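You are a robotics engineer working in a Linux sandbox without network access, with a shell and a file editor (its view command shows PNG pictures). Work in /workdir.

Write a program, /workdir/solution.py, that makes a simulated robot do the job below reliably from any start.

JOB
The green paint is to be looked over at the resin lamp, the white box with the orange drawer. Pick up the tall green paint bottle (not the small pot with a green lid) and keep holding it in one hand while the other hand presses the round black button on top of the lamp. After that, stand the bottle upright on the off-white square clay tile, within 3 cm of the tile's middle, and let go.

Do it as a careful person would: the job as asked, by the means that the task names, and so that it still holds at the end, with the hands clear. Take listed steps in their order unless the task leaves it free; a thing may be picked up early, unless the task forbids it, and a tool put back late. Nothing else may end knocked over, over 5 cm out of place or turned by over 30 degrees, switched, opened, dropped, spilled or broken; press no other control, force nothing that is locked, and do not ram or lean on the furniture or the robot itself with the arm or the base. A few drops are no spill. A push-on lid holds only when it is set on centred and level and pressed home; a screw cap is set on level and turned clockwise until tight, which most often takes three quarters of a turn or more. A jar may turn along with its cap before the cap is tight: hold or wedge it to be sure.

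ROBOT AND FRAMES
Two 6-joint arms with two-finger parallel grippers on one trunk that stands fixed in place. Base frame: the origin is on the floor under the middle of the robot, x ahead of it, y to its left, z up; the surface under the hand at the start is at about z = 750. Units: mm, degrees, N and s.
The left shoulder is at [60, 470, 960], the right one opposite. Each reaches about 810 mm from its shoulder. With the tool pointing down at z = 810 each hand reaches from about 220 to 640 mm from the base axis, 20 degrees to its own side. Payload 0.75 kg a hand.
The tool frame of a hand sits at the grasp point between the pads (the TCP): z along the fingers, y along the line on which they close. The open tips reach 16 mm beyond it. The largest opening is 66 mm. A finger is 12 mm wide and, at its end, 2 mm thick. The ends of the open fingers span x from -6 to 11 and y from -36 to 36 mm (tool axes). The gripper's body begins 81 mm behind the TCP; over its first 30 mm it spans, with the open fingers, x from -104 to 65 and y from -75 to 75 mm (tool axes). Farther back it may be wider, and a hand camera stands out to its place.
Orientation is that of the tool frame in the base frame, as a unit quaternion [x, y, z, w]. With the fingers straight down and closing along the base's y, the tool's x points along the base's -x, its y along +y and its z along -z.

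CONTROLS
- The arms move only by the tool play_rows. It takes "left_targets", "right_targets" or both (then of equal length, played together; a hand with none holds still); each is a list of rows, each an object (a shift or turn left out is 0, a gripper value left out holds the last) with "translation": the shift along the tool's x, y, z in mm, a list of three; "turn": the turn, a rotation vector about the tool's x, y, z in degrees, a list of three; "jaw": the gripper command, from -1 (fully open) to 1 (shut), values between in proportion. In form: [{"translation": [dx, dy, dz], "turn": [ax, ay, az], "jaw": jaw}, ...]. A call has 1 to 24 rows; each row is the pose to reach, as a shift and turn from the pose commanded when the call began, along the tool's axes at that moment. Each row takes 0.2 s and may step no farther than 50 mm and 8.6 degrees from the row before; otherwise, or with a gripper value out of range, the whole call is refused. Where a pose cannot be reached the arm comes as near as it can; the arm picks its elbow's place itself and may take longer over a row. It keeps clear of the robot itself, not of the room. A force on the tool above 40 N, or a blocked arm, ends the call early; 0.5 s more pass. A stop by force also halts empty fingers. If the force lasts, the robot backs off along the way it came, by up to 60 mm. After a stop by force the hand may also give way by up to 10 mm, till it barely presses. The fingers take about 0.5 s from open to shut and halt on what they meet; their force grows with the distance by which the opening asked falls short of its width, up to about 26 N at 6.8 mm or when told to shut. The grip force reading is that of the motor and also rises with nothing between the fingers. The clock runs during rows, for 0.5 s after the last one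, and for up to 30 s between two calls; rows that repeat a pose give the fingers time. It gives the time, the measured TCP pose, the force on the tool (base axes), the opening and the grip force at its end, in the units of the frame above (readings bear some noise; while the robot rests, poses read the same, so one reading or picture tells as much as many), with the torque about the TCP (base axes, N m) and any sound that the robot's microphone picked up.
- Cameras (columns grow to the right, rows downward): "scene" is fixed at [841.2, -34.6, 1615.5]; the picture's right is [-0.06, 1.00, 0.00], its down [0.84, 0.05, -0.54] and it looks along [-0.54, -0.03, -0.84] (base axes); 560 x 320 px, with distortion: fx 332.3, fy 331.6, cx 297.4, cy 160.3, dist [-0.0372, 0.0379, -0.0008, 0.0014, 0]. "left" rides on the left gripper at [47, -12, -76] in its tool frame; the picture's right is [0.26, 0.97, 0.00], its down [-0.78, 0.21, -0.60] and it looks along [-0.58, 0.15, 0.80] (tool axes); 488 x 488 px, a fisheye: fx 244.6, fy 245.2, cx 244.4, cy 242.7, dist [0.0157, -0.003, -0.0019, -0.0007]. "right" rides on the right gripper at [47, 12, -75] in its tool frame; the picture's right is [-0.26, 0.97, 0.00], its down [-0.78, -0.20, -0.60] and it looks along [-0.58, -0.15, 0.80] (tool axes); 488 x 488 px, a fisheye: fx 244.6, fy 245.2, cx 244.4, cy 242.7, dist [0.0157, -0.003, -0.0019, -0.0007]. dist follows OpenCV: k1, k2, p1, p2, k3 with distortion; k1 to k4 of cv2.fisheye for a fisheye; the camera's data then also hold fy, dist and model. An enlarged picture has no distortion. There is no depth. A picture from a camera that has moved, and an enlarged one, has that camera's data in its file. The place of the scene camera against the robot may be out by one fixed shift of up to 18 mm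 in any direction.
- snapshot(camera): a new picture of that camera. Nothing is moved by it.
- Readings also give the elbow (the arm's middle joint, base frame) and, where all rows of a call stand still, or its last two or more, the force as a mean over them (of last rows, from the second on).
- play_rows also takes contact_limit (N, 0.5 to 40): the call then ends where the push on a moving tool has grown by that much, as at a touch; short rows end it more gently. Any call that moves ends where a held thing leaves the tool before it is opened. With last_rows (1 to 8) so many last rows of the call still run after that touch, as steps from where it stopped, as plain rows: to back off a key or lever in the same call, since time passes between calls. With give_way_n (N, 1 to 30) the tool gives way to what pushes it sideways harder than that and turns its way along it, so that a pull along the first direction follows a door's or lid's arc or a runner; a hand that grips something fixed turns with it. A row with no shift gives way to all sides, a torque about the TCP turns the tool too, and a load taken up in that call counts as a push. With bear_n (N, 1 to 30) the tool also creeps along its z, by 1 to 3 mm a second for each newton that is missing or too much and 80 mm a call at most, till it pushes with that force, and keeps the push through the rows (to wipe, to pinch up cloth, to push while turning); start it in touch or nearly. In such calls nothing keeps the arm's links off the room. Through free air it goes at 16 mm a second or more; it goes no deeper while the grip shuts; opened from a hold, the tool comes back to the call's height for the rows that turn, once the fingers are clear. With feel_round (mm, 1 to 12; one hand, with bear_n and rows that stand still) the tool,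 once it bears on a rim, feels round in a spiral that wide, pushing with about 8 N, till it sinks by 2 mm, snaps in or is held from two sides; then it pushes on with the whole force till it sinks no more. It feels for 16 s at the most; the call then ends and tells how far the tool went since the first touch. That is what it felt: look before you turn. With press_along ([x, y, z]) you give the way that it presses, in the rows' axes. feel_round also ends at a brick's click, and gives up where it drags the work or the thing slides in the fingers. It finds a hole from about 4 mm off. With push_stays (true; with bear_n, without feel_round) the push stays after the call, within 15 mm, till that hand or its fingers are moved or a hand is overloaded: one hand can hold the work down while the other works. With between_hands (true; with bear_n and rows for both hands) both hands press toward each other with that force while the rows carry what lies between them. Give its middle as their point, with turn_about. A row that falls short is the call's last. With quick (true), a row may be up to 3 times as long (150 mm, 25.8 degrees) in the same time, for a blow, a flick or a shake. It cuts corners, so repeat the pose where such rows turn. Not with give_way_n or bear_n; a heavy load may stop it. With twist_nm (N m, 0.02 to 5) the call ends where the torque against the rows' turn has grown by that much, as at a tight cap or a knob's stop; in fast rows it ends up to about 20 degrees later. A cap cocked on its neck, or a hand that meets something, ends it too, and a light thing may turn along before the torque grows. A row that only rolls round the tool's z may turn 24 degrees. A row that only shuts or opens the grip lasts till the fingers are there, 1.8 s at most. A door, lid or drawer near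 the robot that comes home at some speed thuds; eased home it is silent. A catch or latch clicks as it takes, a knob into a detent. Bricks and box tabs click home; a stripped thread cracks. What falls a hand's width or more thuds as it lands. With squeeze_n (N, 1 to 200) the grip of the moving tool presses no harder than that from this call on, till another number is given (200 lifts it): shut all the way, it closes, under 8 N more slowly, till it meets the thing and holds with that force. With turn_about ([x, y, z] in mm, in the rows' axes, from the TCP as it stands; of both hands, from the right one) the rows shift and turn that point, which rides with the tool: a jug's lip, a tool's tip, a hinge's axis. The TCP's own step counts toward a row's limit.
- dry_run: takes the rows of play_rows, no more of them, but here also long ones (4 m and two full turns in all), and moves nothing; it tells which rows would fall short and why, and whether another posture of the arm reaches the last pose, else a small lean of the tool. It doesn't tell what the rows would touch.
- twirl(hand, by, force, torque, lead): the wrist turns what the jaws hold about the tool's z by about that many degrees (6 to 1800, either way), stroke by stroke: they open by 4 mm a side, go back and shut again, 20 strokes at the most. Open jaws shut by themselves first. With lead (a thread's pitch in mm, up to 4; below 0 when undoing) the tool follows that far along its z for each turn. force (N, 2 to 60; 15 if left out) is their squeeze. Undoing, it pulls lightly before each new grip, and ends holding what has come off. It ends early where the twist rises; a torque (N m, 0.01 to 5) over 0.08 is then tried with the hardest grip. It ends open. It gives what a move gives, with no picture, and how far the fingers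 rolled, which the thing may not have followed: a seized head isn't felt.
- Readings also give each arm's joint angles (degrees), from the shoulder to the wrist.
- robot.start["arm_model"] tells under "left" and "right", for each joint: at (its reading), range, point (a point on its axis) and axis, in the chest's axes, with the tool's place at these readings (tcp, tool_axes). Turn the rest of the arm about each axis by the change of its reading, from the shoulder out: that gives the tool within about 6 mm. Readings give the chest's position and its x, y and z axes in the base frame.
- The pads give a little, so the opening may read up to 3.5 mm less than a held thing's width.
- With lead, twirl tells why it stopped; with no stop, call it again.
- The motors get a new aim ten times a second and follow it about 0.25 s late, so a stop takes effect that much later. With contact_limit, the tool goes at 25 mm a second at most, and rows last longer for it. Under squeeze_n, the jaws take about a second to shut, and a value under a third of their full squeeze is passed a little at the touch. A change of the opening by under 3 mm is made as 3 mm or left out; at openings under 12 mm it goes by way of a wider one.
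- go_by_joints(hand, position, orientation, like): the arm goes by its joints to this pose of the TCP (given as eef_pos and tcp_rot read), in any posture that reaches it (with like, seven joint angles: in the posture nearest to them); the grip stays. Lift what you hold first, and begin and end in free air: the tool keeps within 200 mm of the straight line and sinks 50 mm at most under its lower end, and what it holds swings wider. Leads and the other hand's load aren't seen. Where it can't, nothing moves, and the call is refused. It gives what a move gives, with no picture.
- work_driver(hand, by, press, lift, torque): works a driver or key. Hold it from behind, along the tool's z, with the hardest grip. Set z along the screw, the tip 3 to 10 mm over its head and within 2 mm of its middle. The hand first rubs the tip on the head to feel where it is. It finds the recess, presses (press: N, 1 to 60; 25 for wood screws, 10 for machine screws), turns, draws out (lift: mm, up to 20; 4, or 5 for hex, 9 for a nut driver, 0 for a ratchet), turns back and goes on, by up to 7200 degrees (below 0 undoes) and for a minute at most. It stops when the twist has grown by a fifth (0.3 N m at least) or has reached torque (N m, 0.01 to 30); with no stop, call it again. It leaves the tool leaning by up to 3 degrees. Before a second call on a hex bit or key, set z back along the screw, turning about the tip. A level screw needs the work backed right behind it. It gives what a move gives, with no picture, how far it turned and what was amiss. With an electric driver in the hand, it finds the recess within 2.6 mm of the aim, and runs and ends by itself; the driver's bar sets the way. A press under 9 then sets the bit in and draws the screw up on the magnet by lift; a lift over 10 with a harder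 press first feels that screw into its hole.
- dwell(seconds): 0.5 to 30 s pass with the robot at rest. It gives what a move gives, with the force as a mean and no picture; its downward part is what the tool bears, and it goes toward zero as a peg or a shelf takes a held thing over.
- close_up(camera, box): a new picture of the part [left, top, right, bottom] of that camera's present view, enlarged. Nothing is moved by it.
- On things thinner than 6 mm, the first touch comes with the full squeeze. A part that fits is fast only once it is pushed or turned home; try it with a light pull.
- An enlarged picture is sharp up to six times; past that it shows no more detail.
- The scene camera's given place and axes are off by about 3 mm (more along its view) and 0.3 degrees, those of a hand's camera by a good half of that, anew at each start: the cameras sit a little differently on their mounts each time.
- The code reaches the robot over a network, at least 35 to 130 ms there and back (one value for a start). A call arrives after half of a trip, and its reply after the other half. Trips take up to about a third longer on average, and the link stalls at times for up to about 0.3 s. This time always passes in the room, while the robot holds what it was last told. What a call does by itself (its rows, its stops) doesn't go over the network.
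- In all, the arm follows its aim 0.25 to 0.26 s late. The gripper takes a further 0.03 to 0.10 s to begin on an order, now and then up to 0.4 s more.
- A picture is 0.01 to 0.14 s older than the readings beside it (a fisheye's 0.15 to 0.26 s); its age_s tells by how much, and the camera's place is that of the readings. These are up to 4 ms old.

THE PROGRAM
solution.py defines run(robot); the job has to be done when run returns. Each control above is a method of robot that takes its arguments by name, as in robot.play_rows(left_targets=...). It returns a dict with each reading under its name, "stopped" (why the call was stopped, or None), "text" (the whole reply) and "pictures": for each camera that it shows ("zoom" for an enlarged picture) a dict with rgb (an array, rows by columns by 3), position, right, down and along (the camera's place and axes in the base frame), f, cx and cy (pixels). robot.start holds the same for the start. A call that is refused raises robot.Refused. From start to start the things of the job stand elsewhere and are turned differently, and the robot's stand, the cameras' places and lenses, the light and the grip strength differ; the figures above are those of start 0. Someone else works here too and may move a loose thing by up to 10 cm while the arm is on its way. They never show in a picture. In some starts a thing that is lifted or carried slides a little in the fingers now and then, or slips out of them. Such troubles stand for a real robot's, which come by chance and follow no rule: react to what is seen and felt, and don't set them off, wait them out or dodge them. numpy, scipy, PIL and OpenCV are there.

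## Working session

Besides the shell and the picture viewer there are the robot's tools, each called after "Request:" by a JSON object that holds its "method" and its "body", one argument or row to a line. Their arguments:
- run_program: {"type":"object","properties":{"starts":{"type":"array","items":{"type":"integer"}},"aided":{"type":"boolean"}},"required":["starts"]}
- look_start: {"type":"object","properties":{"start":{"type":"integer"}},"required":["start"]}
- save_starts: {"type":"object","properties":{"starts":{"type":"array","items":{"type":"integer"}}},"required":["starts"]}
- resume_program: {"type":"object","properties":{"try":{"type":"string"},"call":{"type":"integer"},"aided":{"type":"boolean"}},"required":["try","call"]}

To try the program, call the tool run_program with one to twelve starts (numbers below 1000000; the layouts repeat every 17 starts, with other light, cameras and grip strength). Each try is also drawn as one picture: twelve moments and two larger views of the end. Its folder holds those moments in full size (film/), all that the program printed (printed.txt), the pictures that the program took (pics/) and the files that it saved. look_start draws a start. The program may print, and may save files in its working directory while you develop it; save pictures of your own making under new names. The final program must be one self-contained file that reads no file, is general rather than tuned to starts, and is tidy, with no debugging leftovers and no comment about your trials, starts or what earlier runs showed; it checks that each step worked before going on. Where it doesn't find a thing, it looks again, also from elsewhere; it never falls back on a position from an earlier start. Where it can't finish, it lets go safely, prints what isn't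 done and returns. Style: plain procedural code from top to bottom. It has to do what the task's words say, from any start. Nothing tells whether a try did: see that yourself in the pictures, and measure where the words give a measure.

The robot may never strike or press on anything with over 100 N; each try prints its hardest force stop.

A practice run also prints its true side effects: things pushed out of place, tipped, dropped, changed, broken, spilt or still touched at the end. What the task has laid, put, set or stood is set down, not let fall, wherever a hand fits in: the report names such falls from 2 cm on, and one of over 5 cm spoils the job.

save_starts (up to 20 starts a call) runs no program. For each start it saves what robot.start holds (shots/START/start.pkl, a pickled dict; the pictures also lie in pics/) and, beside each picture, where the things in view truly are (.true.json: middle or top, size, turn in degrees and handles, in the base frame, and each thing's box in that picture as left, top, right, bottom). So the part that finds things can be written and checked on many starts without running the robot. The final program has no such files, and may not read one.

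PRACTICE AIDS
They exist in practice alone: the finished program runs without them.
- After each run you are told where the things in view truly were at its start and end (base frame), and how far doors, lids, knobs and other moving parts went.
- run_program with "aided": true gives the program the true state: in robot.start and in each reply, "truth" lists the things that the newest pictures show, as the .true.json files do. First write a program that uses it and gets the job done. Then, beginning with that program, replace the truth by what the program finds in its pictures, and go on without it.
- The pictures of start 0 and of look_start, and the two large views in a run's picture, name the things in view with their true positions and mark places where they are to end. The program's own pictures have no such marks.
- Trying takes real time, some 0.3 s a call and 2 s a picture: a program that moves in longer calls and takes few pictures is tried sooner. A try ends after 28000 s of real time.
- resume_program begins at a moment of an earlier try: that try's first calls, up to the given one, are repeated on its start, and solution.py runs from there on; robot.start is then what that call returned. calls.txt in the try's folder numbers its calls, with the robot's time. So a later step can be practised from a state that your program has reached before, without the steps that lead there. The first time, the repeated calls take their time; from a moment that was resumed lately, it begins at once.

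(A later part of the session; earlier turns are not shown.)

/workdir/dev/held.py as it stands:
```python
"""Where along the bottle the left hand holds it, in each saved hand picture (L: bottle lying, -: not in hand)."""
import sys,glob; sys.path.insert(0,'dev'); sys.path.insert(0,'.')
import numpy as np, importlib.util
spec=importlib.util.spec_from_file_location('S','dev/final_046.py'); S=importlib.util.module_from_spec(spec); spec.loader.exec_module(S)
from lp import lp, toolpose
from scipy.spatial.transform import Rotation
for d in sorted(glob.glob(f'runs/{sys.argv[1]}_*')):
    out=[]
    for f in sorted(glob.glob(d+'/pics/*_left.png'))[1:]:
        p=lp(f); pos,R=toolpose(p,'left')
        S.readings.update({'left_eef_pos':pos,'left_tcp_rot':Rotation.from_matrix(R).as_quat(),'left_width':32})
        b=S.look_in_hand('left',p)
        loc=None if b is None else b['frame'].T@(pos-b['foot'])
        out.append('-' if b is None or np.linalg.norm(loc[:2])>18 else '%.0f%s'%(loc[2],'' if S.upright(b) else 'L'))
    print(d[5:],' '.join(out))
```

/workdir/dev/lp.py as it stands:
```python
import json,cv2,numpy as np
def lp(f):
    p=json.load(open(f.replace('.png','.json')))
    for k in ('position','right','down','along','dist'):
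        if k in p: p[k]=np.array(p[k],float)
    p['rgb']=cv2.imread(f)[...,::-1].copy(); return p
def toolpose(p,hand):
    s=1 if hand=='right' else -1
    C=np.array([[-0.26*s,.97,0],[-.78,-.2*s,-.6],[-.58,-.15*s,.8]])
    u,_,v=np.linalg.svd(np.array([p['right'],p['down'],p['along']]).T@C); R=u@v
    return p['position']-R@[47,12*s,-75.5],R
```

View /workdir/runs/047_start6011/film.png

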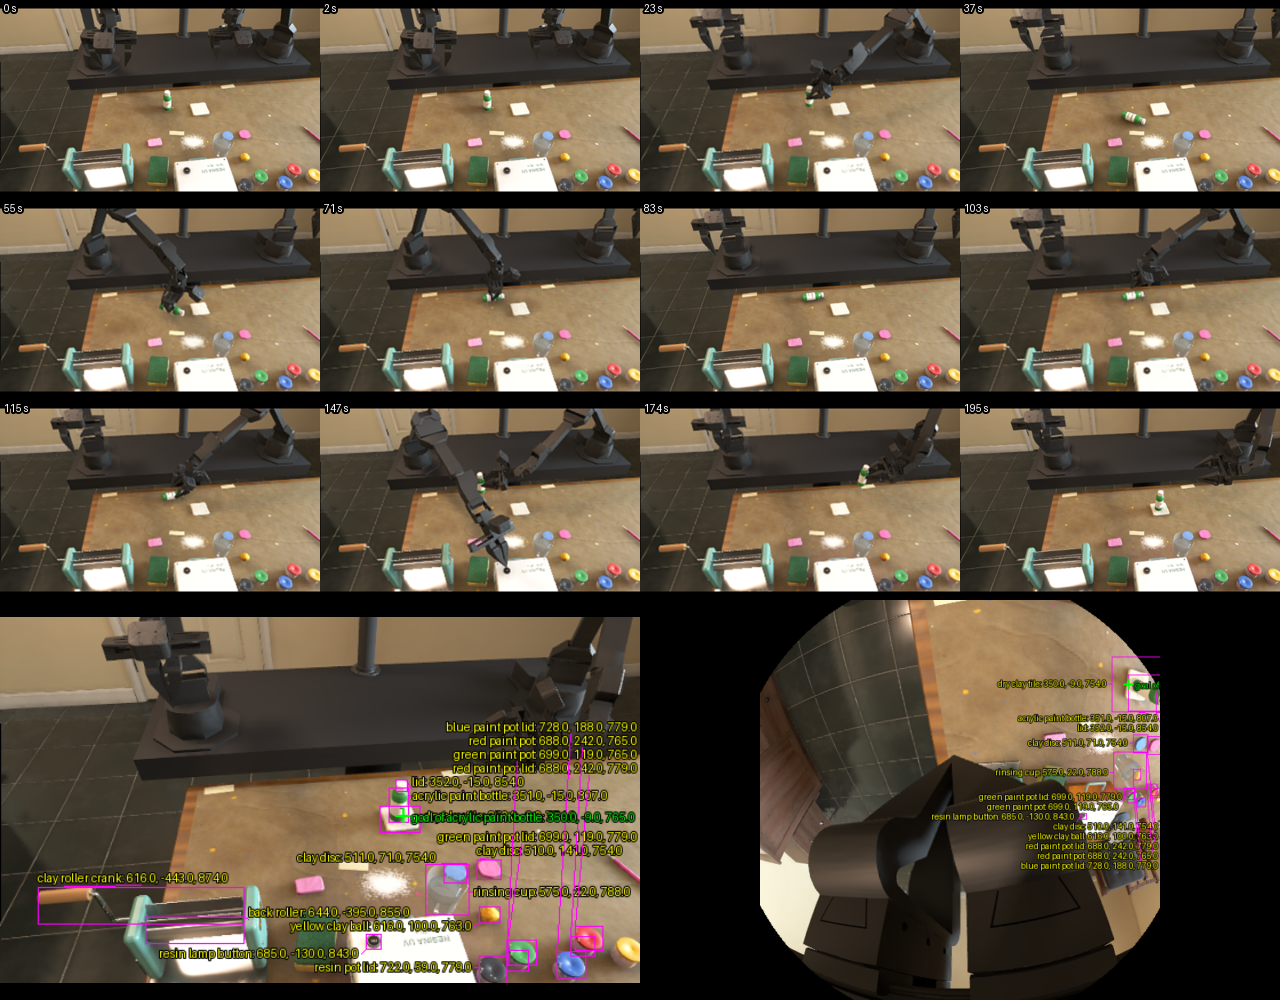

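View /workdir/runs/047_start6008/film.png

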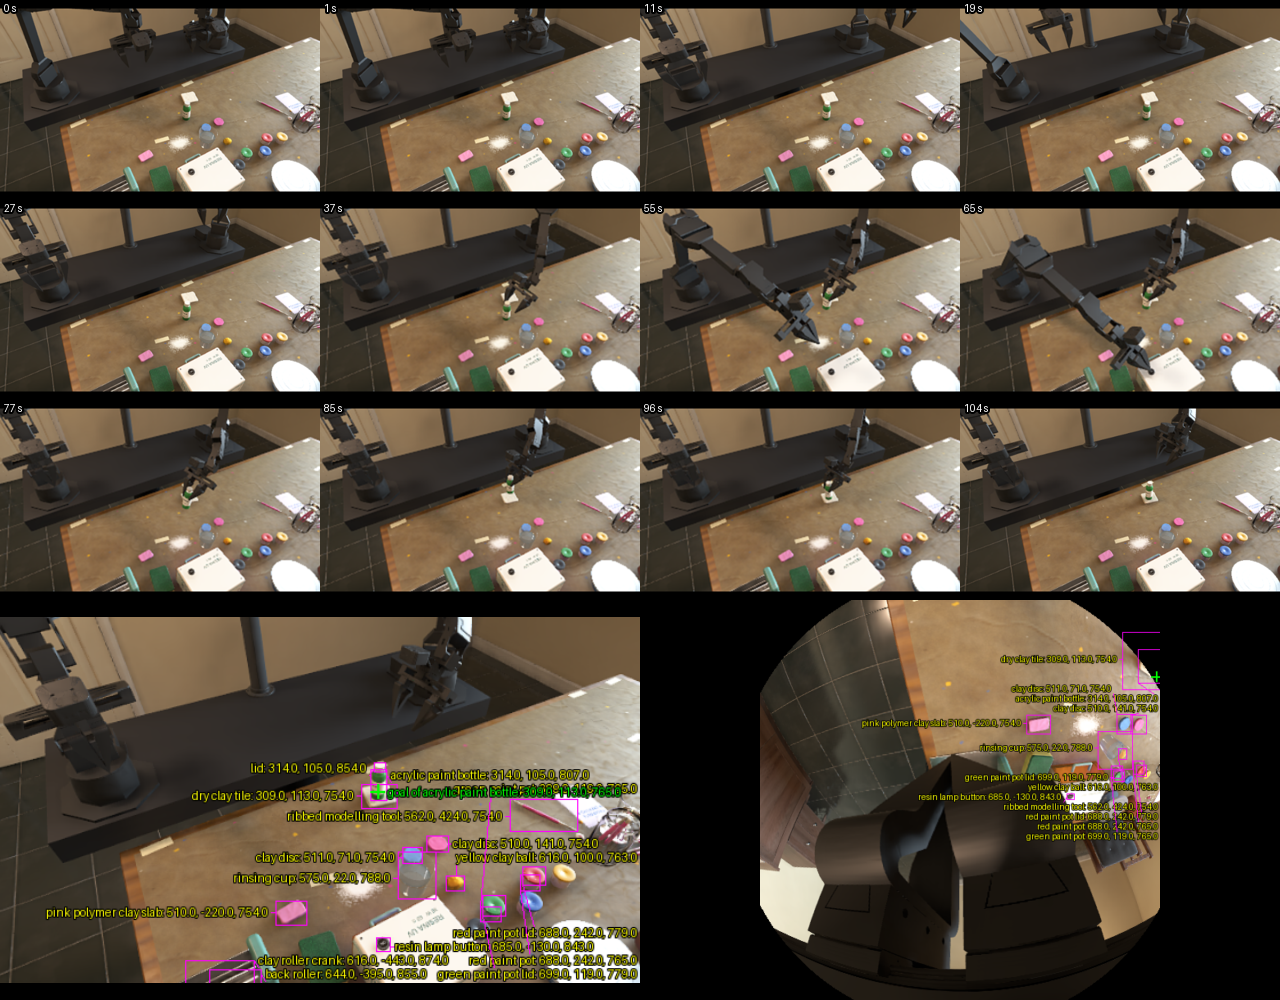

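```bash
cd /workdir && sed -n 1,450p solution.py
```

```text
"""Hold the green paint bottle, press the lamp's button, stand the bottle on the tile.

The scene camera tells roughly where things are. The hand cameras then guide the fingers:
a solid model of each thing is fitted to the picture, which gives its place against the hand.
Lengths are in mm, angles in degrees, and places are in the base frame as the readings give it.
"""
import cv2
import numpy as np
from scipy.spatial.transform import Rotation

UP = np.array([0.0, 0.0, 1.0])
TABLE = 750.0
TILE_HEIGHT = 8.0
LAMP_HEIGHT = 90.0
BUTTON_HEIGHT = 4.2
BOTTLE_RADIUS = 17.0

# A model is a cross-section and a stack of (height, half width, paint of the part above).
ANGLES = np.linspace(0, 2 * np.pi, 32, endpoint=False)
ROUND = np.column_stack([np.cos(ANGLES), np.sin(ANGLES)])
SQUARE = ROUND / np.sum(ROUND ** 12, axis=1, keepdims=True) ** (1 / 12)
BOTTLE = (ROUND, [(0, 15.5, 1), (2.5, 16.8, 1), (18.5, 16.8, 0), (58, 16.8, 1), (73, 16.8, 1),
                  (79, 14.3, 1), (84.5, 11, 0), (90, 12, 0), (101, 12, 0)])
TILE = (SQUARE, [(1, 37, 1), (5, 37.5, 1), (TILE_HEIGHT, 35, 1)])
BUTTON = (ROUND, [(0, 10.8, 1), (BUTTON_HEIGHT, 10.8, 1)])

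SIDE = {"left": 1, "right": -1}
SHOULDER = {"left": np.array([60.0, 470, 960]), "right": np.array([60.0, -470, 960])}
ARM_LENGTH = 606.0                   # shoulder to wrist, stretched
HAND_LENGTH = 200.0                  # wrist to TCP
STAND_EDGE = 170.0                   # the robot's stand juts out over the table up to this x
STAND_FRONT = STAND_EDGE + 30        # below the stand's top, the hand has to stay ahead of this
FINGERTIP = np.array([9.0, 0, 16])   # the lowest corner of shut, slanted fingers, in the tool frame
HAND_CORNERS = np.array([[-30, -75, -81], [-30, 75, -81], [65, -75, -81], [65, 75, -81],
                         [-104, 0, -111], [0, -36, 16], [0, 36, 16]])
GRASP_HEIGHT = 46.0                  # on the bottle, from its foot
NECK_HEIGHT = 88.0
LIFT = 70.0

readings = {}    # the robot's latest readings
aims = {}        # each hand's commanded pose, which the soft joints trail


# ---------------------------------------------------------------- cameras

def unit(vector):
    return np.asarray(vector, float) / np.linalg.norm(vector)


def frame_about(axis):
    """A frame whose z is this axis, turned as little as possible from the base frame."""
    return Rotation.align_vectors([axis], [UP])[0].as_matrix()


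def camera_axes(picture):
    return np.array([picture["right"], picture["down"], picture["along"]], float)


def lens(picture):
    matrix = np.array([[picture["f"], 0, picture["cx"]],
                       [0, picture.get("fy", picture["f"]), picture["cy"]], [0, 0, 1.0]])
    return matrix, np.array(picture.get("dist", np.zeros(5)), float)


def project(picture, points):
    """Pixels of these points; those behind the camera land far outside the picture."""
    local = (np.reshape(points, (-1, 3)) - picture["position"]) @ camera_axes(picture).T
    flat = np.clip(local[:, :2] / np.maximum(local[:, 2:], 1e-3), -20, 20)
    matrix, dist = lens(picture)
    if picture.get("model") == "fisheye":
        return cv2.fisheye.distortPoints(flat[:, None], matrix, dist)[:, 0]
    if dist.any():
        flat = np.column_stack([flat, np.ones(len(flat))])
        return cv2.projectPoints(flat, np.zeros(3), np.zeros(3), matrix, dist)[0][:, 0]
    return flat * np.diag(matrix)[:2] + matrix[:2, 2]


def on_level(picture, pixel, height):
    """Where the ray of this pixel meets a level plane, or None if not within the arms' range."""
    undistort = cv2.fisheye.undistortPoints if picture.get("model") == "fisheye" else cv2.undistortPoints
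    flat = undistort(np.array([[pixel]], float), *lens(picture))[0, 0]
    ray = np.append(flat, 1.0) @ camera_axes(picture)
    length = (height - picture["position"][2]) / ray[2]
    point = picture["position"] + length * ray
    return point if length > 0 and 100 < point[0] < 900 and abs(point[1]) < 800 else None


def aimed(picture, point, radius, size):
    """A small undistorted picture of what lies within this radius of the point."""
    along = unit(point - picture["position"])
    right = unit(np.cross(picture["down"], along))
    down = np.cross(along, right)
    focal = size / 2 * np.linalg.norm(point - picture["position"]) / radius
    middle = (size - 1) / 2
    grid = (np.indices((size, size)).reshape(2, -1).T - middle) / focal
    pixels = project(picture, picture["position"] + along + grid @ np.array([down, right]))
    rgb = cv2.remap(picture["rgb"], pixels.reshape(size, size, 2).astype(np.float32), None, cv2.INTER_LINEAR)
    return {"position": picture["position"], "right": right, "down": down, "along": along,
            "f": focal, "cx": middle, "cy": middle, "rgb": rgb.astype(np.float32)}


# ---------------------------------------------------------------- fitting models to pictures

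def render(view, model, foot, frame, solid=False):
    """The painted parts of the model (or all of it) as the view would show them, from 0 to 1."""
    section, stack = model
    rings = np.array([foot + height * frame[:, 2] + width * section @ frame[:, :2].T
                      for height, width, _ in stack])
    pixels = project(view, rings).reshape(len(stack), -1, 2)
    size = len(view["rgb"])
    canvas = np.zeros((4 * size, 4 * size), np.uint8)
    eye = (view["position"] - foot) @ frame[:, 2]
    for k in sorted(range(len(stack) - 1), key=lambda k: -max(stack[k][0] - eye, eye - stack[k + 1][0])):
        hull = cv2.convexHull(np.round((pixels[k:k + 2].reshape(-1, 2) * 4 + 1.5) * 16).astype(np.int32))
        cv2.fillConvexPoly(canvas, hull, 255 * int(solid or stack[k][2]), shift=4)
    return cv2.resize(canvas, (size, size), interpolation=cv2.INTER_AREA).astype(np.float32) / 255


def grown(mask, pixels):
    return cv2.distanceTransform((mask < 0.5).astype(np.uint8), cv2.DIST_L2, 3) <= pixels


def overlap(drawn, seen, known):
    """How well the drawn and the seen agree on the known pixels, from 0 to 1."""
    if (drawn * known).sum() < 0.3 * drawn.sum():
        return 0.0
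    return float((np.minimum(drawn, seen) * known).sum() / ((np.maximum(drawn, seen) * known).sum() + 1e-6))


def sighting(foot, frame, score=0.0, shown=0.0):
    """A thing's place and turn, how well it fits the picture, and how much of it is in view."""
    return {"foot": foot, "frame": frame, "score": score, "shown": shown}


def fit(view, model, seen, known, foot, frame, hold_height, hold_tilt):
    """Shift and turn the model till it looks as seen. The holds keep its height and its tilt."""
    half = model[1][-1][0] / 2
    middle = foot + half * frame[:, 2]
    step = np.linalg.norm(middle - view["position"]) / view["f"] * 0.6
    holds = np.diag([0.02, 0.02, hold_height, hold_tilt, hold_tilt, 0.02]) ** 2

    def placed(x):
        turned = frame @ Rotation.from_rotvec(x[3:] / 50).as_matrix()
        return middle + x[:3] - half * turned[:, 2], turned

    def misfit(x):
        return cv2.GaussianBlur((render(view, model, *placed(x)) - seen) * near, (0, 0), blur).ravel() * blur ** 0.5

    x = np.zeros(6)
    for blur in (6, 6, 4, 4, 2.5, 2.5, 1.5, 1.5, 1.5):
        near = known * grown(render(view, model, *placed(x), solid=True), 4 * blur)
        slopes = np.array([misfit(x + step * e) - misfit(x - step * e) for e in np.eye(6)]) / (2 * step)
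        change = np.linalg.solve(slopes @ slopes.T + holds + 0.01 * np.eye(6), slopes @ misfit(x) + holds @ x)
        x -= change / max(1.0, np.linalg.norm(change) / 15)
    foot, frame = placed(x)
    drawn = render(view, model, foot, frame)
    return sighting(foot, frame, overlap(drawn, seen, near), (drawn * known).sum() / (drawn.sum() + 1e-6))


def blobs(mask, least):
    """Middles and areas of the connected parts of a mask, the largest first."""
    _, _, stats, middles = cv2.connectedComponentsWithStats(mask.astype(np.uint8))
    found = [(middle, stat[4]) for middle, stat in zip(middles[1:], stats[1:]) if stat[4] >= least]
    return sorted(found, key=lambda blob: -blob[1])


def true_area(picture, point, area):
    """The area in square mm, across the view, of so many pixels at this point."""
    return area * (np.linalg.norm(point - picture["position"]) / picture["f"]) ** 2


def ranked(sightings, least):
    return sorted((s for s in sightings if s["score"] >= least), key=lambda s: -s["score"])


def height_hold(picture):
    """From afar a thing's size says little of its distance, so its height is taken as known."""
    return 5.0 if picture["position"][2] > TABLE + 500 else 0.05


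# ---------------------------------------------------------------- the bottle

def greenness(rgb):
    red, green, blue = np.moveaxis(rgb.astype(np.float32), 2, 0)
    return np.clip(((green - np.maximum(red, blue)) / (green + 20) - 0.04) / 0.16, 0, 1)


def bottle_view(picture, middle, radius, size):
    """A view, its green, and where it is not hidden by the robot's dark parts."""
    view = aimed(picture, middle, radius, size)
    seen = greenness(view["rgb"])
    brightest = view["rgb"].max(axis=2)
    grey = brightest - view["rgb"].min(axis=2) < 0.3 * brightest + 4
    hidden = grey & (brightest < 0.4 * np.percentile(brightest, 97)) & (seen < 0.5)
    return view, seen, ~grown(cv2.morphologyEx(hidden.astype(np.uint8), cv2.MORPH_OPEN, np.ones((3, 3))), 1)


def fit_bottle(picture, foot, frame):
    view, seen, known = bottle_view(picture, foot + 45 * frame[:, 2], 80, 128)
    hold = height_hold(picture)
    bottle = fit(view, BOTTLE, seen, known, foot, frame, hold, max(0.1, hold / 3))
    pose = bottle["foot"], bottle["frame"]
    white = (render(view, BOTTLE, *pose, solid=True) - render(view, BOTTLE, *pose) > 0.9) & known
    colours = view["rgb"][white]
    if len(colours) < 30 or np.percentile(colours.min(axis=1) / (colours.max(axis=1) + 1), 85) < 0.6:
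        bottle["score"] = 0.0
    return bottle


def spot_bottle(picture, expected=None):
    """What may be the bottle, standing or lying, where it is expected or anywhere on the table."""
    lying = [frame_about([np.cos(angle), np.sin(angle), 0]) for angle in ANGLES[::2]]
    sightings = [] if expected is None else [fit_bottle(picture, expected["foot"], expected["frame"])]
    for pixel, area in blobs(greenness(picture["rgb"]) > 0.5, 15)[:12]:
        high, low = (on_level(picture, pixel, TABLE + height) for height in (68, BOTTLE_RADIUS))
        if high is None or not 150 < true_area(picture, high, area) < 2500:
            continue
        sightings.append(fit_bottle(picture, high - 68 * UP, np.eye(3)))
        if low is not None:
            view, seen, known = bottle_view(picture, low, 90, 64)
            frame = max(lying, key=lambda f: overlap(render(view, BOTTLE, low - 70 * f[:, 2], f), seen, known))
            sightings.append(fit_bottle(picture, low - 70 * frame[:, 2], frame))
    return ranked([bottle for bottle in sightings if bottle["shown"] > 0.5], 0.45)


# ---------------------------------------------------------------- the tile

def in_shade(view):
    """The pixels that show the table under the edge of the robot's stand."""
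    rows, columns = (np.indices(view["rgb"].shape[:2]) - view["cx"]) / view["f"]
    rays = np.dstack([columns, rows, np.ones_like(rows)]) @ camera_axes(view)
    lengths = (TABLE - view["position"][2]) / np.minimum(rays[..., 2], -1e-3)
    return view["position"][0] + lengths * rays[..., 0] < STAND_EDGE


def fit_tile(picture, foot, frame, bottle=None):
    """The tile near this place. The stand's shade and a bottle that may hide part of it are left out."""
    view = aimed(picture, foot + 4 * UP, 85, 128)
    pale = view["rgb"].min(axis=2)
    known = (view["rgb"].max(axis=2) > 0.2 * np.percentile(pale, 97)) & ~in_shade(view)
    if bottle is not None:
        known &= ~grown(render(view, BOTTLE, bottle["foot"], bottle["frame"], solid=True), 3)
    inside = render(view, TILE, foot, frame) > 0.5
    around = grown(inside, 14) & ~inside
    if min((inside & known).sum(), (around & known).sum()) < 100:
        return sighting(foot, frame)
    light, ground = np.percentile(pale[inside & known], 70), np.percentile(pale[around & known], 35)
    seen = np.clip((pale - ground) / max(light - ground, 30) * 2.5 - 0.6, 0, 1)
    turns = [frame @ Rotation.from_euler("z", angle, degrees=True).as_matrix() for angle in (0, 30, 60)]
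    return ranked([fit(view, TILE, seen, known, foot, turn, height_hold(picture), 1.0) for turn in turns], 0)[0]


def spot_tile(picture, bottle=None):
    """What may be the tile, anywhere on the table in this picture."""
    pale = cv2.GaussianBlur(picture["rgb"].min(axis=2), (0, 0), 1)
    places = []
    for level in range(230, 70, -20):
        for pixel, area in blobs(pale > level, 60):
            point = on_level(picture, pixel, TABLE + TILE_HEIGHT)
            if point is None or any(np.linalg.norm(point - other) < 25 for other in places):
                continue
            slant = abs(unit(point - picture["position"])[2])
            if 2500 < true_area(picture, point, area) / slant < 10000:
                places.append(point)
    tiles = [fit_tile(picture, point - TILE_HEIGHT * UP, np.eye(3), bottle) for point in places]
    return ranked([tile for tile in tiles if tile["shown"] > 0.5], 0.7)


def follow_tile(picture, tile, bottle):
    """The tile seen anew; as it was if its place is out of view; None if it has left that place."""
    seen = fit_tile(picture, tile["foot"], tile["frame"], bottle)
    if seen["shown"] < 0.35:
        return tile
    leeway = 35 if seen["score"] > 0.93 else 18
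    return seen if seen["score"] > 0.8 and np.linalg.norm(seen["foot"] - tile["foot"]) < leeway else None


# ---------------------------------------------------------------- the button

def fit_button(picture, foot, frame):
    """The black disc near this place; it counts only if it has plain white all round it."""
    view = aimed(picture, foot, 36, 96)
    light = view["rgb"].max(axis=2)
    white = np.percentile(light, 65)
    sightings = [sighting(foot, frame)]
    for level in (0.4, 0.55, 0.7):
        dark = cv2.morphologyEx((light < level * white).astype(np.uint8), cv2.MORPH_CLOSE, np.ones((3, 3)))
        outlines = cv2.findContours(dark, cv2.RETR_EXTERNAL, cv2.CHAIN_APPROX_NONE)[0]
        hulls = [cv2.convexHull(outline) for outline in outlines if 0 < outline.min() and outline.max() < 95]
        if not hulls:
            continue
        seen = cv2.fillConvexPoly(np.zeros_like(light), max(hulls, key=cv2.contourArea), 1.0)
        around = view["rgb"][grown(seen, 12) & ~grown(seen, 5)]
        if seen.sum() < 100 or np.percentile(around.min(axis=1), 15) < max(0.55 * white, 70):
            continue
        tint = np.median(view["rgb"][seen > 0], axis=0) / np.median(around, axis=0)
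        if np.ptp(tint) < 0.25:
            sightings.append(fit(view, BUTTON, seen, np.ones_like(seen), foot, frame, height_hold(picture), 1.0))
    return ranked(sightings, 0)[0]


def spot_button(picture):
    """What may be the button, anywhere at the lamp's height in this picture."""
    light = picture["rgb"].min(axis=2)
    places = []
    for level in (200, 160, 120, 80):
        for pixel, area in blobs(light < level, 15):
            point = on_level(picture, pixel, TABLE + LAMP_HEIGHT + BUTTON_HEIGHT / 2)
            if point is None or any(np.linalg.norm(point - other) < 8 for other in places):
                continue
            if 130 < true_area(picture, point, area) < 1200:
                places.append(point)
    return ranked([fit_button(picture, point - BUTTON_HEIGHT / 2 * UP, np.eye(3)) for point in places], 0.45)


# ---------------------------------------------------------------- moving

def pose(hand):
    return np.array(readings[hand + "_eef_pos"]), Rotation.from_quat(readings[hand + "_tcp_rot"]).as_matrix()


def angle_between(first, second):
    return np.degrees(np.arccos(np.clip(unit(first) @ unit(second), -1, 1)))


def turn_between(first, second):
    return Rotation.from_matrix(first.T @ second).as_rotvec(degrees=True)


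def tool_frame(heading, slant):
    """Fingers slanted from straight down toward the heading, closing level, the camera beneath."""
    return Rotation.from_euler("yz", [180 - slant, heading], degrees=True).as_matrix()


def heading_of(vector):
    return np.degrees(np.arctan2(vector[1], vector[0]))


def strain(hand, position, frame):
    """How far a pose is from an easy one: arm stretched or folded, wrist at a limit, stand in the way."""
    wrist = position - HAND_LENGTH * frame[:, 2] - SHOULDER[hand]
    span = np.linalg.norm(wrist)
    dip = np.arccos(min(span / ARM_LENGTH, 1)) - np.arcsin(wrist[2] / span)
    forearm = np.append(unit(wrist[:2]) * np.cos(dip), -np.sin(dip))
    bend = angle_between(forearm, frame[:, 2])
    roll = abs(heading_of(-frame.T @ forearm))
    corners = position + HAND_CORNERS @ frame.T
    crowded = STAND_FRONT - corners[corners[:, 2] < TABLE + 140, 0].min(initial=STAND_FRONT)
    excess = [span - 540, (260 - span) / 2, (22 - bend) / 2, bend - 100, 2 * (roll - 155), crowded]
    return np.maximum(excess, 0).sum()


def rows_to(hand, position, frame, count):
    """Rows on a straight line from the hand's command to this pose, easing in and out."""
    start, axes = aims[hand]
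    shift, turn = axes.T @ (position - start), turn_between(axes, frame)
    parts = np.minimum(np.arange(1, count + 2) / count, 1)
    return [{"translation": list(shift * part), "turn": list(turn * part)} for part in (3 - 2 * parts) * parts ** 2]


def command(robot, hand, position, frame, pace=25, jaw=None):
    """Send the hand's command to this pose, at about pace mm a row."""
    start, axes = aims[hand]
    turn = turn_between(axes, frame)
    count = int(np.ceil(max(np.linalg.norm(position - start) / pace, np.linalg.norm(turn) / 5, 1)))
    if count > 23:
        halfway = axes @ Rotation.from_rotvec(turn / 2, degrees=True).as_matrix()
        reply = command(robot, hand, (start + position) / 2, halfway, pace, jaw)
        return reply if reply["stopped"] else command(robot, hand, position, frame, pace, jaw)
    rows = rows_to(hand, position, frame, count)
    if jaw is not None:
        rows = [{**row, "jaw": jaw} for row in rows]
    reply = robot.play_rows(**{hand + "_targets": rows})
    readings.update(reply)
    fell_short = "out of reach" in reply["text"] and np.linalg.norm(pose(hand)[0] - position) > 25
    aims[hand] = pose(hand) if reply["stopped"] or fell_short else (position, frame)
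    return reply


def nudge(robot, hand, position, frame, pace=10):
    """Go on from where the hand is, with the command as far ahead of the hand as it is now."""
    here, axes = pose(hand)
    return command(robot, hand, position + aims[hand][0] - here, frame @ axes.T @ aims[hand][1], pace)


def move(robot, hand, position, frame, pace=25, within=12, jaw=None):
    """Bring the hand to this pose, making up for what the joints trail. True if it got there."""
    reply = command(robot, hand, position, frame, pace, jaw)
    for tries_left in (2, 1, 0):
        here, axes = pose(hand)
        if np.linalg.norm(here - position) < within and np.linalg.norm(turn_between(axes, frame)) < 5:
            return True
        if not tries_left or np.linalg.norm(aims[hand][0] - here) > 45 or "left the tool" in str(reply["stopped"]):
            return False
        reply = nudge(robot, hand, position, frame, min(pace, 15))


def rise(robot, hand):
    """Take the hand straight up, above all that stands on the table."""
    here, axes = pose(hand)
    height = TABLE + (160 if holds(hand) else 220)
    if here[2] < height - 30:
        move(robot, hand, np.append(here[:2], height), axes, pace=15, within=25)


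def point_down(robot, hand, roll):
    """Go by the joints to an easy posture, fingers down and the wrist rolled so far. False if there is no way."""
    position = np.array([320, 150 * SIDE[hand], pose(hand)[0][2]])
    frame = tool_frame(heading_of(position - SHOULDER[hand]) + np.clip(roll, -160, 160), 0)
    try:
        readings.update(robot.go_by_joints(hand=hand, position=list(position), like=[50, 10, 0, 90, 0, 90, 0],
                                           orientation=list(Rotation.from_matrix(frame).as_quat())))
    except robot.Refused:
        return False
    aims[hand] = pose(hand) if readings["stopped"] else (position, frame)
    return True


def travel(robot, hand, position, frame, pace=25):
    """A long move in free air. Where a straight line won't do, the hand first turns, pointing down."""
    in_reach = "fall short" not in robot.dry_run(**{hand + "_targets": rows_to(hand, position, frame, 20)})["text"]
    if not in_reach or np.linalg.norm(turn_between(pose(hand)[1], frame)) > 110:
        rise(robot, hand)
        outward = heading_of(position - HAND_LENGTH * frame[:, 2] - SHOULDER[hand])
        roll = (heading_of(frame[:, 1]) - 90 - outward + 180) % 360 - 180
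        for legs in ([roll], [60, roll], [-60, roll]):
            turned = all(point_down(robot, hand, leg) for leg in legs)
            if turned:
                break
        if not turned and not in_reach:
            return False
    return move(robot, hand, position, frame, pace, within=20)


def set_jaw(robot, hand, jaw):
    readings.update(robot.play_rows(**{hand + "_targets": [{"jaw": jaw}]}))
    if readings["stopped"]:
        aims[hand] = pose(hand)


def swing_up(robot, hand):
    """Raise the arm from its shoulder alone, so that the fingertips press no harder as they leave."""
    position, frame = aims[hand]
    arm = position - SHOULDER[hand]
    turn = Rotation.from_rotvec(8 * unit(np.cross(arm, UP)), degrees=True).as_matrix()
    command(robot, hand, SHOULDER[hand] + turn @ arm, turn @ frame, pace=14)


def withdraw(robot, hand, distance):
    """Draw the open fingers back the way they point, and a little upward."""
```

```bash
cd /workdir && sed -n 451,897p solution.py
```

```text
    here, axes = pose(hand)
    move(robot, hand, here - distance * axes[:, 2] + 15 * UP, axes, pace=15, within=25)


def park(robot, hand, x=350, y=420):
    """Put the hand high up on its own side, clear of the work."""
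    place = np.array([x, y * SIDE[hand], TABLE + 340])
    if np.linalg.norm(pose(hand)[0] - place) > 30:
        rise(robot, hand)
        travel(robot, hand, place, tool_frame(-10 * SIDE[hand], 10))


def holds(hand):
    return 5 < readings[hand + "_width"] < 45


def holds_by_waist(hand):
    return 27 < readings[hand + "_width"] < 39


# ---------------------------------------------------------------- looking

def snapshot(robot, camera):
    return robot.snapshot(camera=camera)["pictures"][camera]


def look(robot, camera, spot, refit, least):
    """Look for a thing with one camera, and check from a close-up what is too far to be sure of."""
    picture = snapshot(robot, camera)
    for thing in spot(picture)[:3]:
        middle = thing["foot"] + 30 * thing["frame"][:, 2]
        distance = np.linalg.norm(middle - picture["position"])
        if distance > 300:
            pixel, half = project(picture, middle)[0], 100 * picture["f"] / distance
            box = np.clip([pixel - half, pixel + half], 0, picture["rgb"].shape[1::-1]).astype(int)
            if min(box[1] - box[0]) < half / 2:
                continue
            enlarged = robot.close_up(camera=camera, box=box.ravel().tolist())["pictures"]["zoom"]
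            thing = refit(enlarged, thing["foot"], thing["frame"])
        if thing["score"] >= least:
            return thing
    return None


def search(robot, spot, refit, least):
    """Look with the scene camera; failing that, move the free hands aside and look with them too."""
    thing = look(robot, "scene", spot, refit, least)
    for hand, x, y in (("right", 350, 420), ("left", 350, 420), ("right", 230, 250), ("left", 230, 250)):
        if thing is not None or holds(hand):
            continue
        park(robot, hand, x, y)
        thing = look(robot, "scene", spot, refit, least)
    for hand, x, y in (("right", 420, 230), ("left", 330, 100), ("right", 270, 160), ("right", 520, 330)):
        if thing is not None or holds(hand):
            continue
        travel(robot, hand, np.array([x, y * SIDE[hand], TABLE + 330]), tool_frame(-20 * SIDE[hand], 0))
        thing = look(robot, hand, spot, refit, least)
        park(robot, hand)
    return thing


def look_in_hand(hand, picture):
    """The held bottle, wherever it has slid or swung to between the fingers, or None."""
    here, axes = pose(hand)
    view, seen, known = bottle_view(picture, here + 25 * axes[:, 0], 110, 72)
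    fits = []
    for slants in ((5, 15, 25), (35, 45), (55, 65), (75, 85, 95)):
        frames = [frame_about(axes @ tool_frame(0, slant)[2]) for slant in slants]
        guesses = [(here - height * frame[:, 2], frame) for frame in frames for height in range(35, 108, 8)]
        fits.append(fit_bottle(picture, *max(guesses, key=lambda g: overlap(render(view, BOTTLE, *g), seen, known))))
    bottle = max(ranked(fits, 0.7), key=lambda seen: seen["score"] * seen["shown"], default=None)
    return bottle if holds(hand) else None


def upright(bottle):
    return angle_between(bottle["frame"][:, 2], UP) < 25


# ---------------------------------------------------------------- picking up

def waist_of(bottle):
    return bottle["foot"] + GRASP_HEIGHT * bottle["frame"][:, 2]


def can_stand(bottle, frame):
    """Whether a hand that grips the bottle in this frame would be clear of the table as it stands it up."""
    axis = frame.T @ bottle["frame"][:, 2]
    return axis[0] < 0 and axis[2] < -0.17


def plan_grasp(hand, bottle):
    """The easiest way to take the bottle round its waist: its strain and the hand's frame."""
    waist = waist_of(bottle)
    options = []
    if upright(bottle):
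        outward = heading_of(waist - SHOULDER[hand])
        for slant in range(20, 61, 5):
            for swing in range(10, 86, 5):
                frame = tool_frame(outward - SIDE[hand] * swing, slant)
                options.append((0.2 * abs(slant - 50) + 0.05 * abs(swing - 25), frame))
    else:
        for slant in (-40, -35, -30, -25, -20, 0, 20):
            for turn in (0, 180):
                frame = tool_frame(heading_of(bottle["frame"][:, 2]) + turn, slant)
                options.append((0.2 * abs(slant + 30) if can_stand(bottle, frame) else 15 + 0.1 * abs(slant), frame))
    return min(((cost + max(strain(hand, waist - back * frame[:, 2], frame) for back in (0, 130)), frame)
                for cost, frame in options), key=lambda option: option[0])


def square_to(bottle, frame):
    """The frame, rolled about the fingers so that they close square to the bottle."""
    across = unit(np.cross(bottle["frame"][:, 2], frame[:, 2]))
    across *= np.sign(across @ frame[:, 1])
    return np.column_stack([np.cross(across, frame[:, 2]), across, frame[:, 2]])


def close_in(robot, hand, bottle, frame):
    """Step the open fingers round the bottle, looking at each step. None if it is not where it was."""
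    end = -2 if upright(bottle) else 7
    for back in (75, 35, end, end, end, end):
        frame = square_to(bottle, frame)
        waist = waist_of(bottle)
        nudge(robot, hand, waist - back * frame[:, 2], frame)
        bottle = fit_bottle(snapshot(robot, hand), bottle["foot"], bottle["frame"])
        if bottle["score"] < 0.72 or np.linalg.norm(waist_of(bottle) - waist) > 18:
            return None
        here, axes = pose(hand)
        if back == end and np.all(np.abs(axes.T @ (waist_of(bottle) - here) - [0, 0, end]) < [7, 3.5, 5]):
            break
    return bottle


def pick_up(robot, hand, bottle):
    """Take the bottle and lift it. Gives the bottle as it was seen before the grip, or None."""
    set_jaw(robot, hand, -1)
    frame = plan_grasp(hand, bottle)[1]
    waist = waist_of(bottle)
    if not travel(robot, hand, waist - 140 * frame[:, 2] + 10 * UP, frame):
        return None
    far = look(robot, hand, lambda picture: spot_bottle(picture, bottle), fit_bottle, 0.72)
    if far is None or np.linalg.norm(waist_of(far) - waist) > 50 or upright(far) != upright(bottle):
        return None
    near = close_in(robot, hand, far, frame)
    if near is None:
        withdraw(robot, hand, 100)
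        return None
    set_jaw(robot, hand, 1)
    if not holds_by_waist(hand):
        set_jaw(robot, hand, -1)
        withdraw(robot, hand, 120)
        return None
    here, axes = pose(hand)
    move(robot, hand, here + LIFT * UP, axes, pace=4)
    return sighting(near["foot"], frame_about(unit(far["frame"][:, 2] + near["frame"][:, 2])))


def lift_clear(robot, hand, bottle):
    """Raise the held bottle if its foot hangs low, as after a slide in the fingers."""
    missing = TABLE + LIFT - bottle["foot"][2]
    if missing > 15:
        here, axes = pose(hand)
        move(robot, hand, here + missing * UP, axes, pace=6)


# ---------------------------------------------------------------- setting down

def plan_standing(hand, bottle, foot, up):
    """The easiest pose of the hand in which the held bottle stands at foot, along up."""
    here, axes = pose(hand)
    held_foot = axes.T @ (bottle["foot"] - here)
    level = frame_about(bottle["frame"][:, 2]).T @ axes
    outward = heading_of(foot - SHOULDER[hand])
    options = []
    for swing in range(10, 86, 5):
        turn = Rotation.from_euler("z", outward - SIDE[hand] * swing - heading_of(level[:, 2]), degrees=True)
        frame = frame_about(up) @ turn.as_matrix() @ level
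        position = foot - frame @ held_foot
        options.append((strain(hand, position, frame) + 0.05 * abs(swing - 25), position, frame))
    return min(options, key=lambda option: option[0])[1:]


def lower(robot, hand, target, frame):
    """Lower the hand in small steps, keeping above the target, till something bears the bottle."""
    heights = [pose(hand)[0][2]]
    for _ in range(22):
        here = pose(hand)[0]
        step = np.append(0.6 * (target - here)[:2], -6 if here[2] > target[2] + 14 else -3)
        command(robot, hand, aims[hand][0] + step, aims[hand][1])
        heights.append(pose(hand)[0][2])
        if not holds(hand) or heights[-1] < target[2] - 25:
            return False
        stalled = len(heights) > 3 and heights[-4] - heights[-1] < 2.5
        pushing = heights[-1] - aims[hand][0][2] > 22
        if stalled and (pushing or (heights[0] - heights[-1] > 4 and heights[-1] < target[2] + 8)):
            return True
    return False


def let_go(robot, hand):
    command(robot, hand, aims[hand][0] + 6 * UP, aims[hand][1])
    set_jaw(robot, hand, -1)
    withdraw(robot, hand, 120)


def set_down(robot, hand, target, frame):
    """Carry the bottle over the table, lower the hand toward this pose till the bottle rests, and let go."""
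    here, axes = pose(hand)
    if np.linalg.norm((target - here)[:2]) > 30 and here[2] < target[2] + 35:
        move(robot, hand, np.append(here[:2], target[2] + 45), axes, pace=8)
    travel(robot, hand, target + 40 * UP, frame, pace=15)
    for depth in (0, 25, 50):
        if not holds(hand) or lower(robot, hand, target - depth * UP, frame):
            break
    let_go(robot, hand)


def stand_on_table(robot, hand, up, spot=None):
    """Stand the held bottle on the table, at this spot if it is in easy reach, or else at a bare one nearby."""
    here = pose(hand)[0]
    bottle = look_in_hand(hand, snapshot(robot, hand)) or sighting(here - NECK_HEIGHT * up, frame_about(up))
    if spot is None or strain(hand, *plan_standing(hand, bottle, spot, up)) > 35:
        spot = free_spot(robot, hand, here)
    set_down(robot, hand, *plan_standing(hand, bottle, spot, up))


def lay_on_table(robot, hand, bottle, spot):
    """Lay the held bottle at this spot with its cap to the left, so that the left hand can stand it up."""
    waist = spot + BOTTLE_RADIUS * UP
    turns = Rotation.from_euler("z", np.array([[80], [65], [95]]) - heading_of(bottle["frame"][:, 2]), degrees=True)
    frame = min(turns.as_matrix() @ pose(hand)[1], key=lambda f: strain(hand, waist, f))
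    set_down(robot, hand, waist - 7 * frame[:, 2], frame)


def free_spot(robot, hand, near):
    """A bare place on the table that this hand reaches from above, and from where the left can take the bottle."""
    picture = snapshot(robot, "scene")
    options = []
    for x in range(270, 400, 30):
        for y in range(-120, 121, 30):
            spot = np.array([x, y, TABLE])
            colours = aimed(picture, spot, 55, 24)["rgb"].reshape(-1, 3)
            clutter = np.ptp(np.percentile(colours, [3, 97], axis=0), axis=0).max() + max(0, 80 - colours[:, 0].mean())
            effort = strain(hand, spot, tool_frame(0, 0)) / 2 + plan_grasp("left", sighting(spot, np.eye(3)))[0]
            options.append((clutter + effort + 0.05 * np.linalg.norm(spot - near), spot))
    return min(options, key=lambda option: option[0])[1]


def take_bottle(robot):
    """Get the bottle upright and well gripped in the left hand. Gives the way up as that hand sees it.

    The right hand is kept for the button, but brings the bottle nearer if the left can't reach it.
    """
    for _ in range(12):
        bottle = search(robot, spot_bottle, fit_bottle, 0.7)
        if bottle is None:
            raise RuntimeError("the bottle was not found")
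        strains = {hand: plan_grasp(hand, bottle)[0] for hand in SIDE}
        hand = "left" if strains["left"] < max(35, strains["right"]) else "right"
        park(robot, "right" if hand == "left" else "left")
        spot = None if hand == "left" and upright(bottle) else free_spot(robot, hand, bottle["foot"])
        seen = pick_up(robot, hand, bottle)
        if seen is not None and holds(hand) and not can_stand(seen, pose(hand)[1]):
            lay_on_table(robot, hand, seen, spot)
        elif seen is not None:
            up = seen["frame"][:, 2] if upright(seen) else UP
            held = look_in_hand(hand, snapshot(robot, hand))
            if hand == "left" and held is not None and holds_by_waist(hand):
                if upright(held):
                    lift_clear(robot, hand, held)
                else:
                    travel(robot, hand, *plan_standing(hand, held, np.append(held["foot"][:2], TABLE + LIFT), up))
                if holds_by_waist(hand):
                    return up
            if holds(hand):
                stand_on_table(robot, hand, up, seen["foot"] if spot is None else spot)
            else:
                set_jaw(robot, hand, -1)
                withdraw(robot, hand, 100)
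        if hand == "right":
            park(robot, hand)
    raise RuntimeError("the bottle could not be picked up")


# ---------------------------------------------------------------- the button

def follow_button(robot, button, within):
    """The button seen anew by the right hand, or None if it is not within so far of its place."""
    seen = fit_button(snapshot(robot, "right"), button["foot"], button["frame"])
    return seen if seen["score"] > 0.86 and np.linalg.norm(seen["foot"] - button["foot"]) < within else None


def push_down(robot, target):
    """Lower the fingertip till the button clicks, then press it home. True if so, with the bottle held."""
    for _ in range(26):
        here = pose("right")[0]
        position, frame = aims["right"]
        if not holds("left") or here[2] < target[2] - 9 or here[2] - position[2] > 32:
            return False
        position = position + np.append(0.7 * (target - here)[:2], -6 if here[2] > target[2] + 20 else -4)
        if "click" in command(robot, "right", position, frame)["text"]:
            command(robot, "right", aims["right"][0] - 16 * UP - 4 * frame[:, 2], frame, pace=4)
            return holds("left")
    return False


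def press_button(robot, button):
    """Press the button with the right hand's shut fingertips while the left holds the bottle.

    The camera sees the button at a flat angle, so after a miss the aim is shifted a little.
    """
    for short_by, aside in ((7, 0), (12, 0), (7, 7), (7, -7), (1, 0), (7, 0)):
        if not holds("left"):
            return False
        outward = heading_of(button["foot"] - SHOULDER["right"])
        frames = [tool_frame(outward, slant) for slant in range(40, 61, 2)]
        frame = min(frames, key=lambda f: strain("right", button["foot"] - f @ FINGERTIP, f))
        ahead = np.append(unit(frame[:2, 2]), 0)
        offset = BUTTON_HEIGHT * UP - frame @ FINGERTIP - short_by * ahead + aside * frame[:, 1]
        move(robot, "right", button["foot"] + offset + 95 * UP - 40 * ahead, frame, pace=20, jaw=1)
        seen = look(robot, "right", spot_button, fit_button, 0.85)
        if seen is not None:
            nudge(robot, "right", seen["foot"] + offset + 50 * UP - 22 * ahead, frame, pace=7)
            seen = follow_button(robot, seen, 35)
        if seen is None:
            park(robot, "right")
            button = search(robot, spot_button, fit_button, 0.85) or button
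            continue
        nudge(robot, "right", seen["foot"] + offset + 28 * UP, frame, pace=7)
        if pose("right")[0][2] > seen["foot"][2] + offset[2] + 15:
            seen = follow_button(robot, seen, 12) or seen
        clicked = push_down(robot, seen["foot"] + offset)
        swing_up(robot, "right")
        if clicked:
            return True
    if holds("left"):
        raise RuntimeError("the button did not click")
    return False


# ---------------------------------------------------------------- the tile

def view_tile(robot, tile, bottle, up, aside, back):
    """Hold the bottle behind and beside the tile, so that it hides none of it, and look for it."""
    position, frame = plan_standing("left", bottle, tile["foot"] + TILE_HEIGHT * UP, up)
    slant = angle_between(frame[:, 2], -UP)
    behind = position - (back + 2 * max(slant - 50, 0)) * np.append(unit(frame[:2, 2]), 0) + 65 * UP
    places = [behind + side * aside * frame[:, 1] for side in (1, -1)]
    travel(robot, "left", min(places, key=lambda p: strain("left", p, frame) + 0.2 * abs(p[0] - 330)), frame, pace=15)
    picture = snapshot(robot, "left")
    bottle = look_in_hand("left", picture)
    tiles = [fit_tile(picture, guess["foot"], frame_about(up), bottle)
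             for guess in spot_tile(picture, bottle)[:2] + [tile]]
    found = [seen for seen in ranked(tiles, 0.85)
             if seen["shown"] > 0.35 and (seen["score"] > 0.9 or np.linalg.norm(seen["foot"] - tile["foot"]) < 35)]
    return found[0] if found else None, bottle


def stands_on(bottle, tile, within):
    offset = tile["frame"].T @ (bottle["foot"] - tile["foot"])
    tilt = angle_between(bottle["frame"][:, 2], tile["frame"][:, 2])
    return np.linalg.norm(offset[:2]) < within and -9 < offset[2] - TILE_HEIGHT < 13 and tilt < 12


def bring_down(robot, tile, bottle, up):
    """Come down over the tile's middle, looking at both at each step. Gives the bottle if it stands there."""
    for step in ("over", "near", "down"):
        off_stand = np.array([np.clip(STAND_FRONT + 15 - tile["foot"][0], 0, 14), 0, 0])
        position, frame = plan_standing("left", bottle, tile["foot"] + TILE_HEIGHT * up + off_stand, up)
        if step == "over":
            move(robot, "left", position + 48 * up, frame, pace=10, within=15)
        elif step == "near":
            nudge(robot, "left", position + 18 * up, frame)
        elif not lower(robot, "left", position, frame):
            return None
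        picture = snapshot(robot, "left")
        bottle = look_in_hand("left", picture)
        tile = follow_tile(picture, tile, bottle)
        if bottle is None or tile is None:
            return None
    return bottle if stands_on(bottle, tile, 16 + off_stand[0] / 2) else None


def is_placed(robot, expected):
    """Whether the bottle is seen standing on the tile's middle, by the left hand or else from afar."""
    for camera in ("left", "scene"):
        if camera == "scene":
            park(robot, "left")
        picture = snapshot(robot, camera)
        for bottle in ranked(spot_bottle(picture, expected), 0.65)[:3]:
            tile = fit_tile(picture, bottle["foot"] - TILE_HEIGHT * UP, np.eye(3), bottle)
            if tile["score"] > 0.8 and stands_on(bottle, tile, 24):
                return True
    return False


def stand_on_tile(robot, tile, up):
    """Stand the held bottle on the middle of the tile and let go. False if it has to be taken anew."""
    for aside, back in ((70, 45), (90, 60), (70, 45), (110, 90), (50, 30), (90, 60)):
        tile = look(robot, "scene", spot_tile, fit_tile, 0.9) or tile or search(robot, spot_tile, fit_tile, 0.9)
        if tile is None:
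            raise RuntimeError("the tile was not found")
        bottle = look_in_hand("left", snapshot(robot, "left"))
        if bottle is None or not holds_by_waist("left"):
            return False
        lift_clear(robot, "left", bottle)
        seen, bottle = view_tile(robot, tile, bottle, up, aside, back)
        if bottle is None:
            return False
        if seen is None:
            tile = search(robot, spot_tile, fit_tile, 0.9) or tile
            continue
        bottle = bring_down(robot, seen, bottle, up)
        if bottle is not None:
            let_go(robot, "left")
            return is_placed(robot, bottle)
    raise RuntimeError("the bottle could not be brought onto the tile")


# ---------------------------------------------------------------- the job

def run(robot):
    readings.update(robot.start)
    aims.update({hand: pose(hand) for hand in SIDE})
    to_do = ["pressing the button with the bottle in hand", "standing the bottle on the tile"]
    try:
        button = search(robot, spot_button, fit_button, 0.85)
        if button is None:
            raise RuntimeError("the button was not found")
        tile = search(robot, spot_tile, fit_tile, 0.9)    # if the bottle hides it, it is sought again later
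        for _ in range(6):
            up = take_bottle(robot)
            if len(to_do) == 2:
                if press_button(robot, button):
                    del to_do[0]
                park(robot, "right")
            if len(to_do) == 1 and stand_on_tile(robot, tile, up):
                del to_do[0]
                break
            if holds("left"):
                stand_on_table(robot, "left", up)
    except (RuntimeError, robot.Refused) as trouble:
        print("Gave up:", trouble)
    for hand in SIDE:
        if holds(hand):
            stand_on_table(robot, hand, UP)
        rise(robot, hand)
    print("Not done: " + "; ".join(to_do) if to_do else "Done.")
```

```bash
cd /workdir && for d in runs/046_* runs/047_*; do echo "== $d: $(tr '\n' '|' < $d/printed.txt | cut -c1-400)"; done; grep -n -i -E "open\(|pickle|truth|dbg|#D|imwrite|start [0-9]|trial" solution.py
```

```text
== runs/046_start5002: Done.|
== runs/046_start5011: Done.|
== runs/047_start6001: Done.|
== runs/047_start6002: Done.|
== runs/047_start6003: Done.|
== runs/047_start6004: Done.|
== runs/047_start6005: Done.|
== runs/047_start6006: Done.|
== runs/047_start6007: Done.|
== runs/047_start6008: Done.|
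== runs/047_start6009: Done.|
== runs/047_start6010: Done.|
== runs/047_start6011: Done.|
== runs/047_start6012: Done.|
```

```bash
cd /workdir && timeout 500 python3 dev/held.py 046; for d in runs/046_* runs/047_*; do echo "$d $(wc -l < $d/calls.txt) calls; last: $(tail -1 $d/calls.txt | cut -c1-80)"; done
```

```text
046_start5002 - - - 46 44 44 44 44 44 44 -
046_start5011 - - - 45 46 46 46 45 46 46 -
runs/046_start5002 65 calls; last: 65 81.6 s play_rows
runs/046_start5011 66 calls; last: 66 81.9 s play_rows
runs/047_start6001 63 calls; last: 63 78.8 s play_rows
runs/047_start6002 66 calls; last: 66 84.9 s play_rows
runs/047_start6003 71 calls; last: 71 84.7 s play_rows
runs/047_start6004 65 calls; last: 65 86.6 s play_rows
runs/047_start6005 63 calls; last: 63 79.6 s play_rows
runs/047_start6006 69 calls; last: 69 85.8 s play_rows
runs/047_start6007 67 calls; last: 67 79.7 s play_rows
runs/047_start6008 99 calls; last: 99 103.7 s play_rows
runs/047_start6009 65 calls; last: 65 78.8 s play_rows
runs/047_start6010 67 calls; last: 67 81.5 s play_rows
runs/047_start6011 146 calls; last: 146 194.5 s play_rows
runs/047_start6012 65 calls; last: 65 83.8 s play_rows
```

```bash
cd /workdir && timeout 560 python3 dev/held.py 047
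```

```text
047_start6001 - - - 45 45 45 45 45 45 45 -
047_start6002 - - - 43 42 42 45 45 45 45 -
047_start6003 - - - 44 43 43 43 43 43 43 -
047_start6004 - - - 43 43 43 43 43 43 43 -
047_start6005 - - - 44 44 44 44 43 43 44 -
047_start6006 - - - 43 43 43 42 43 43 43 -
047_start6007 - - - 47 47 47 48 48 48 48 -
047_start6008 - - - 43 67 67 70 69 69 69 -
047_start6009 - - - 46 46 46 46 46 46 46 -
047_start6010 - - - 47 46 46 46 46 46 45 -
047_start6011 - - - 43 - - - - 49L - - - - 48L 47L 54 59 59 59 59 -
047_start6012 - - - 45 45 45 45 45 45 45 -
```

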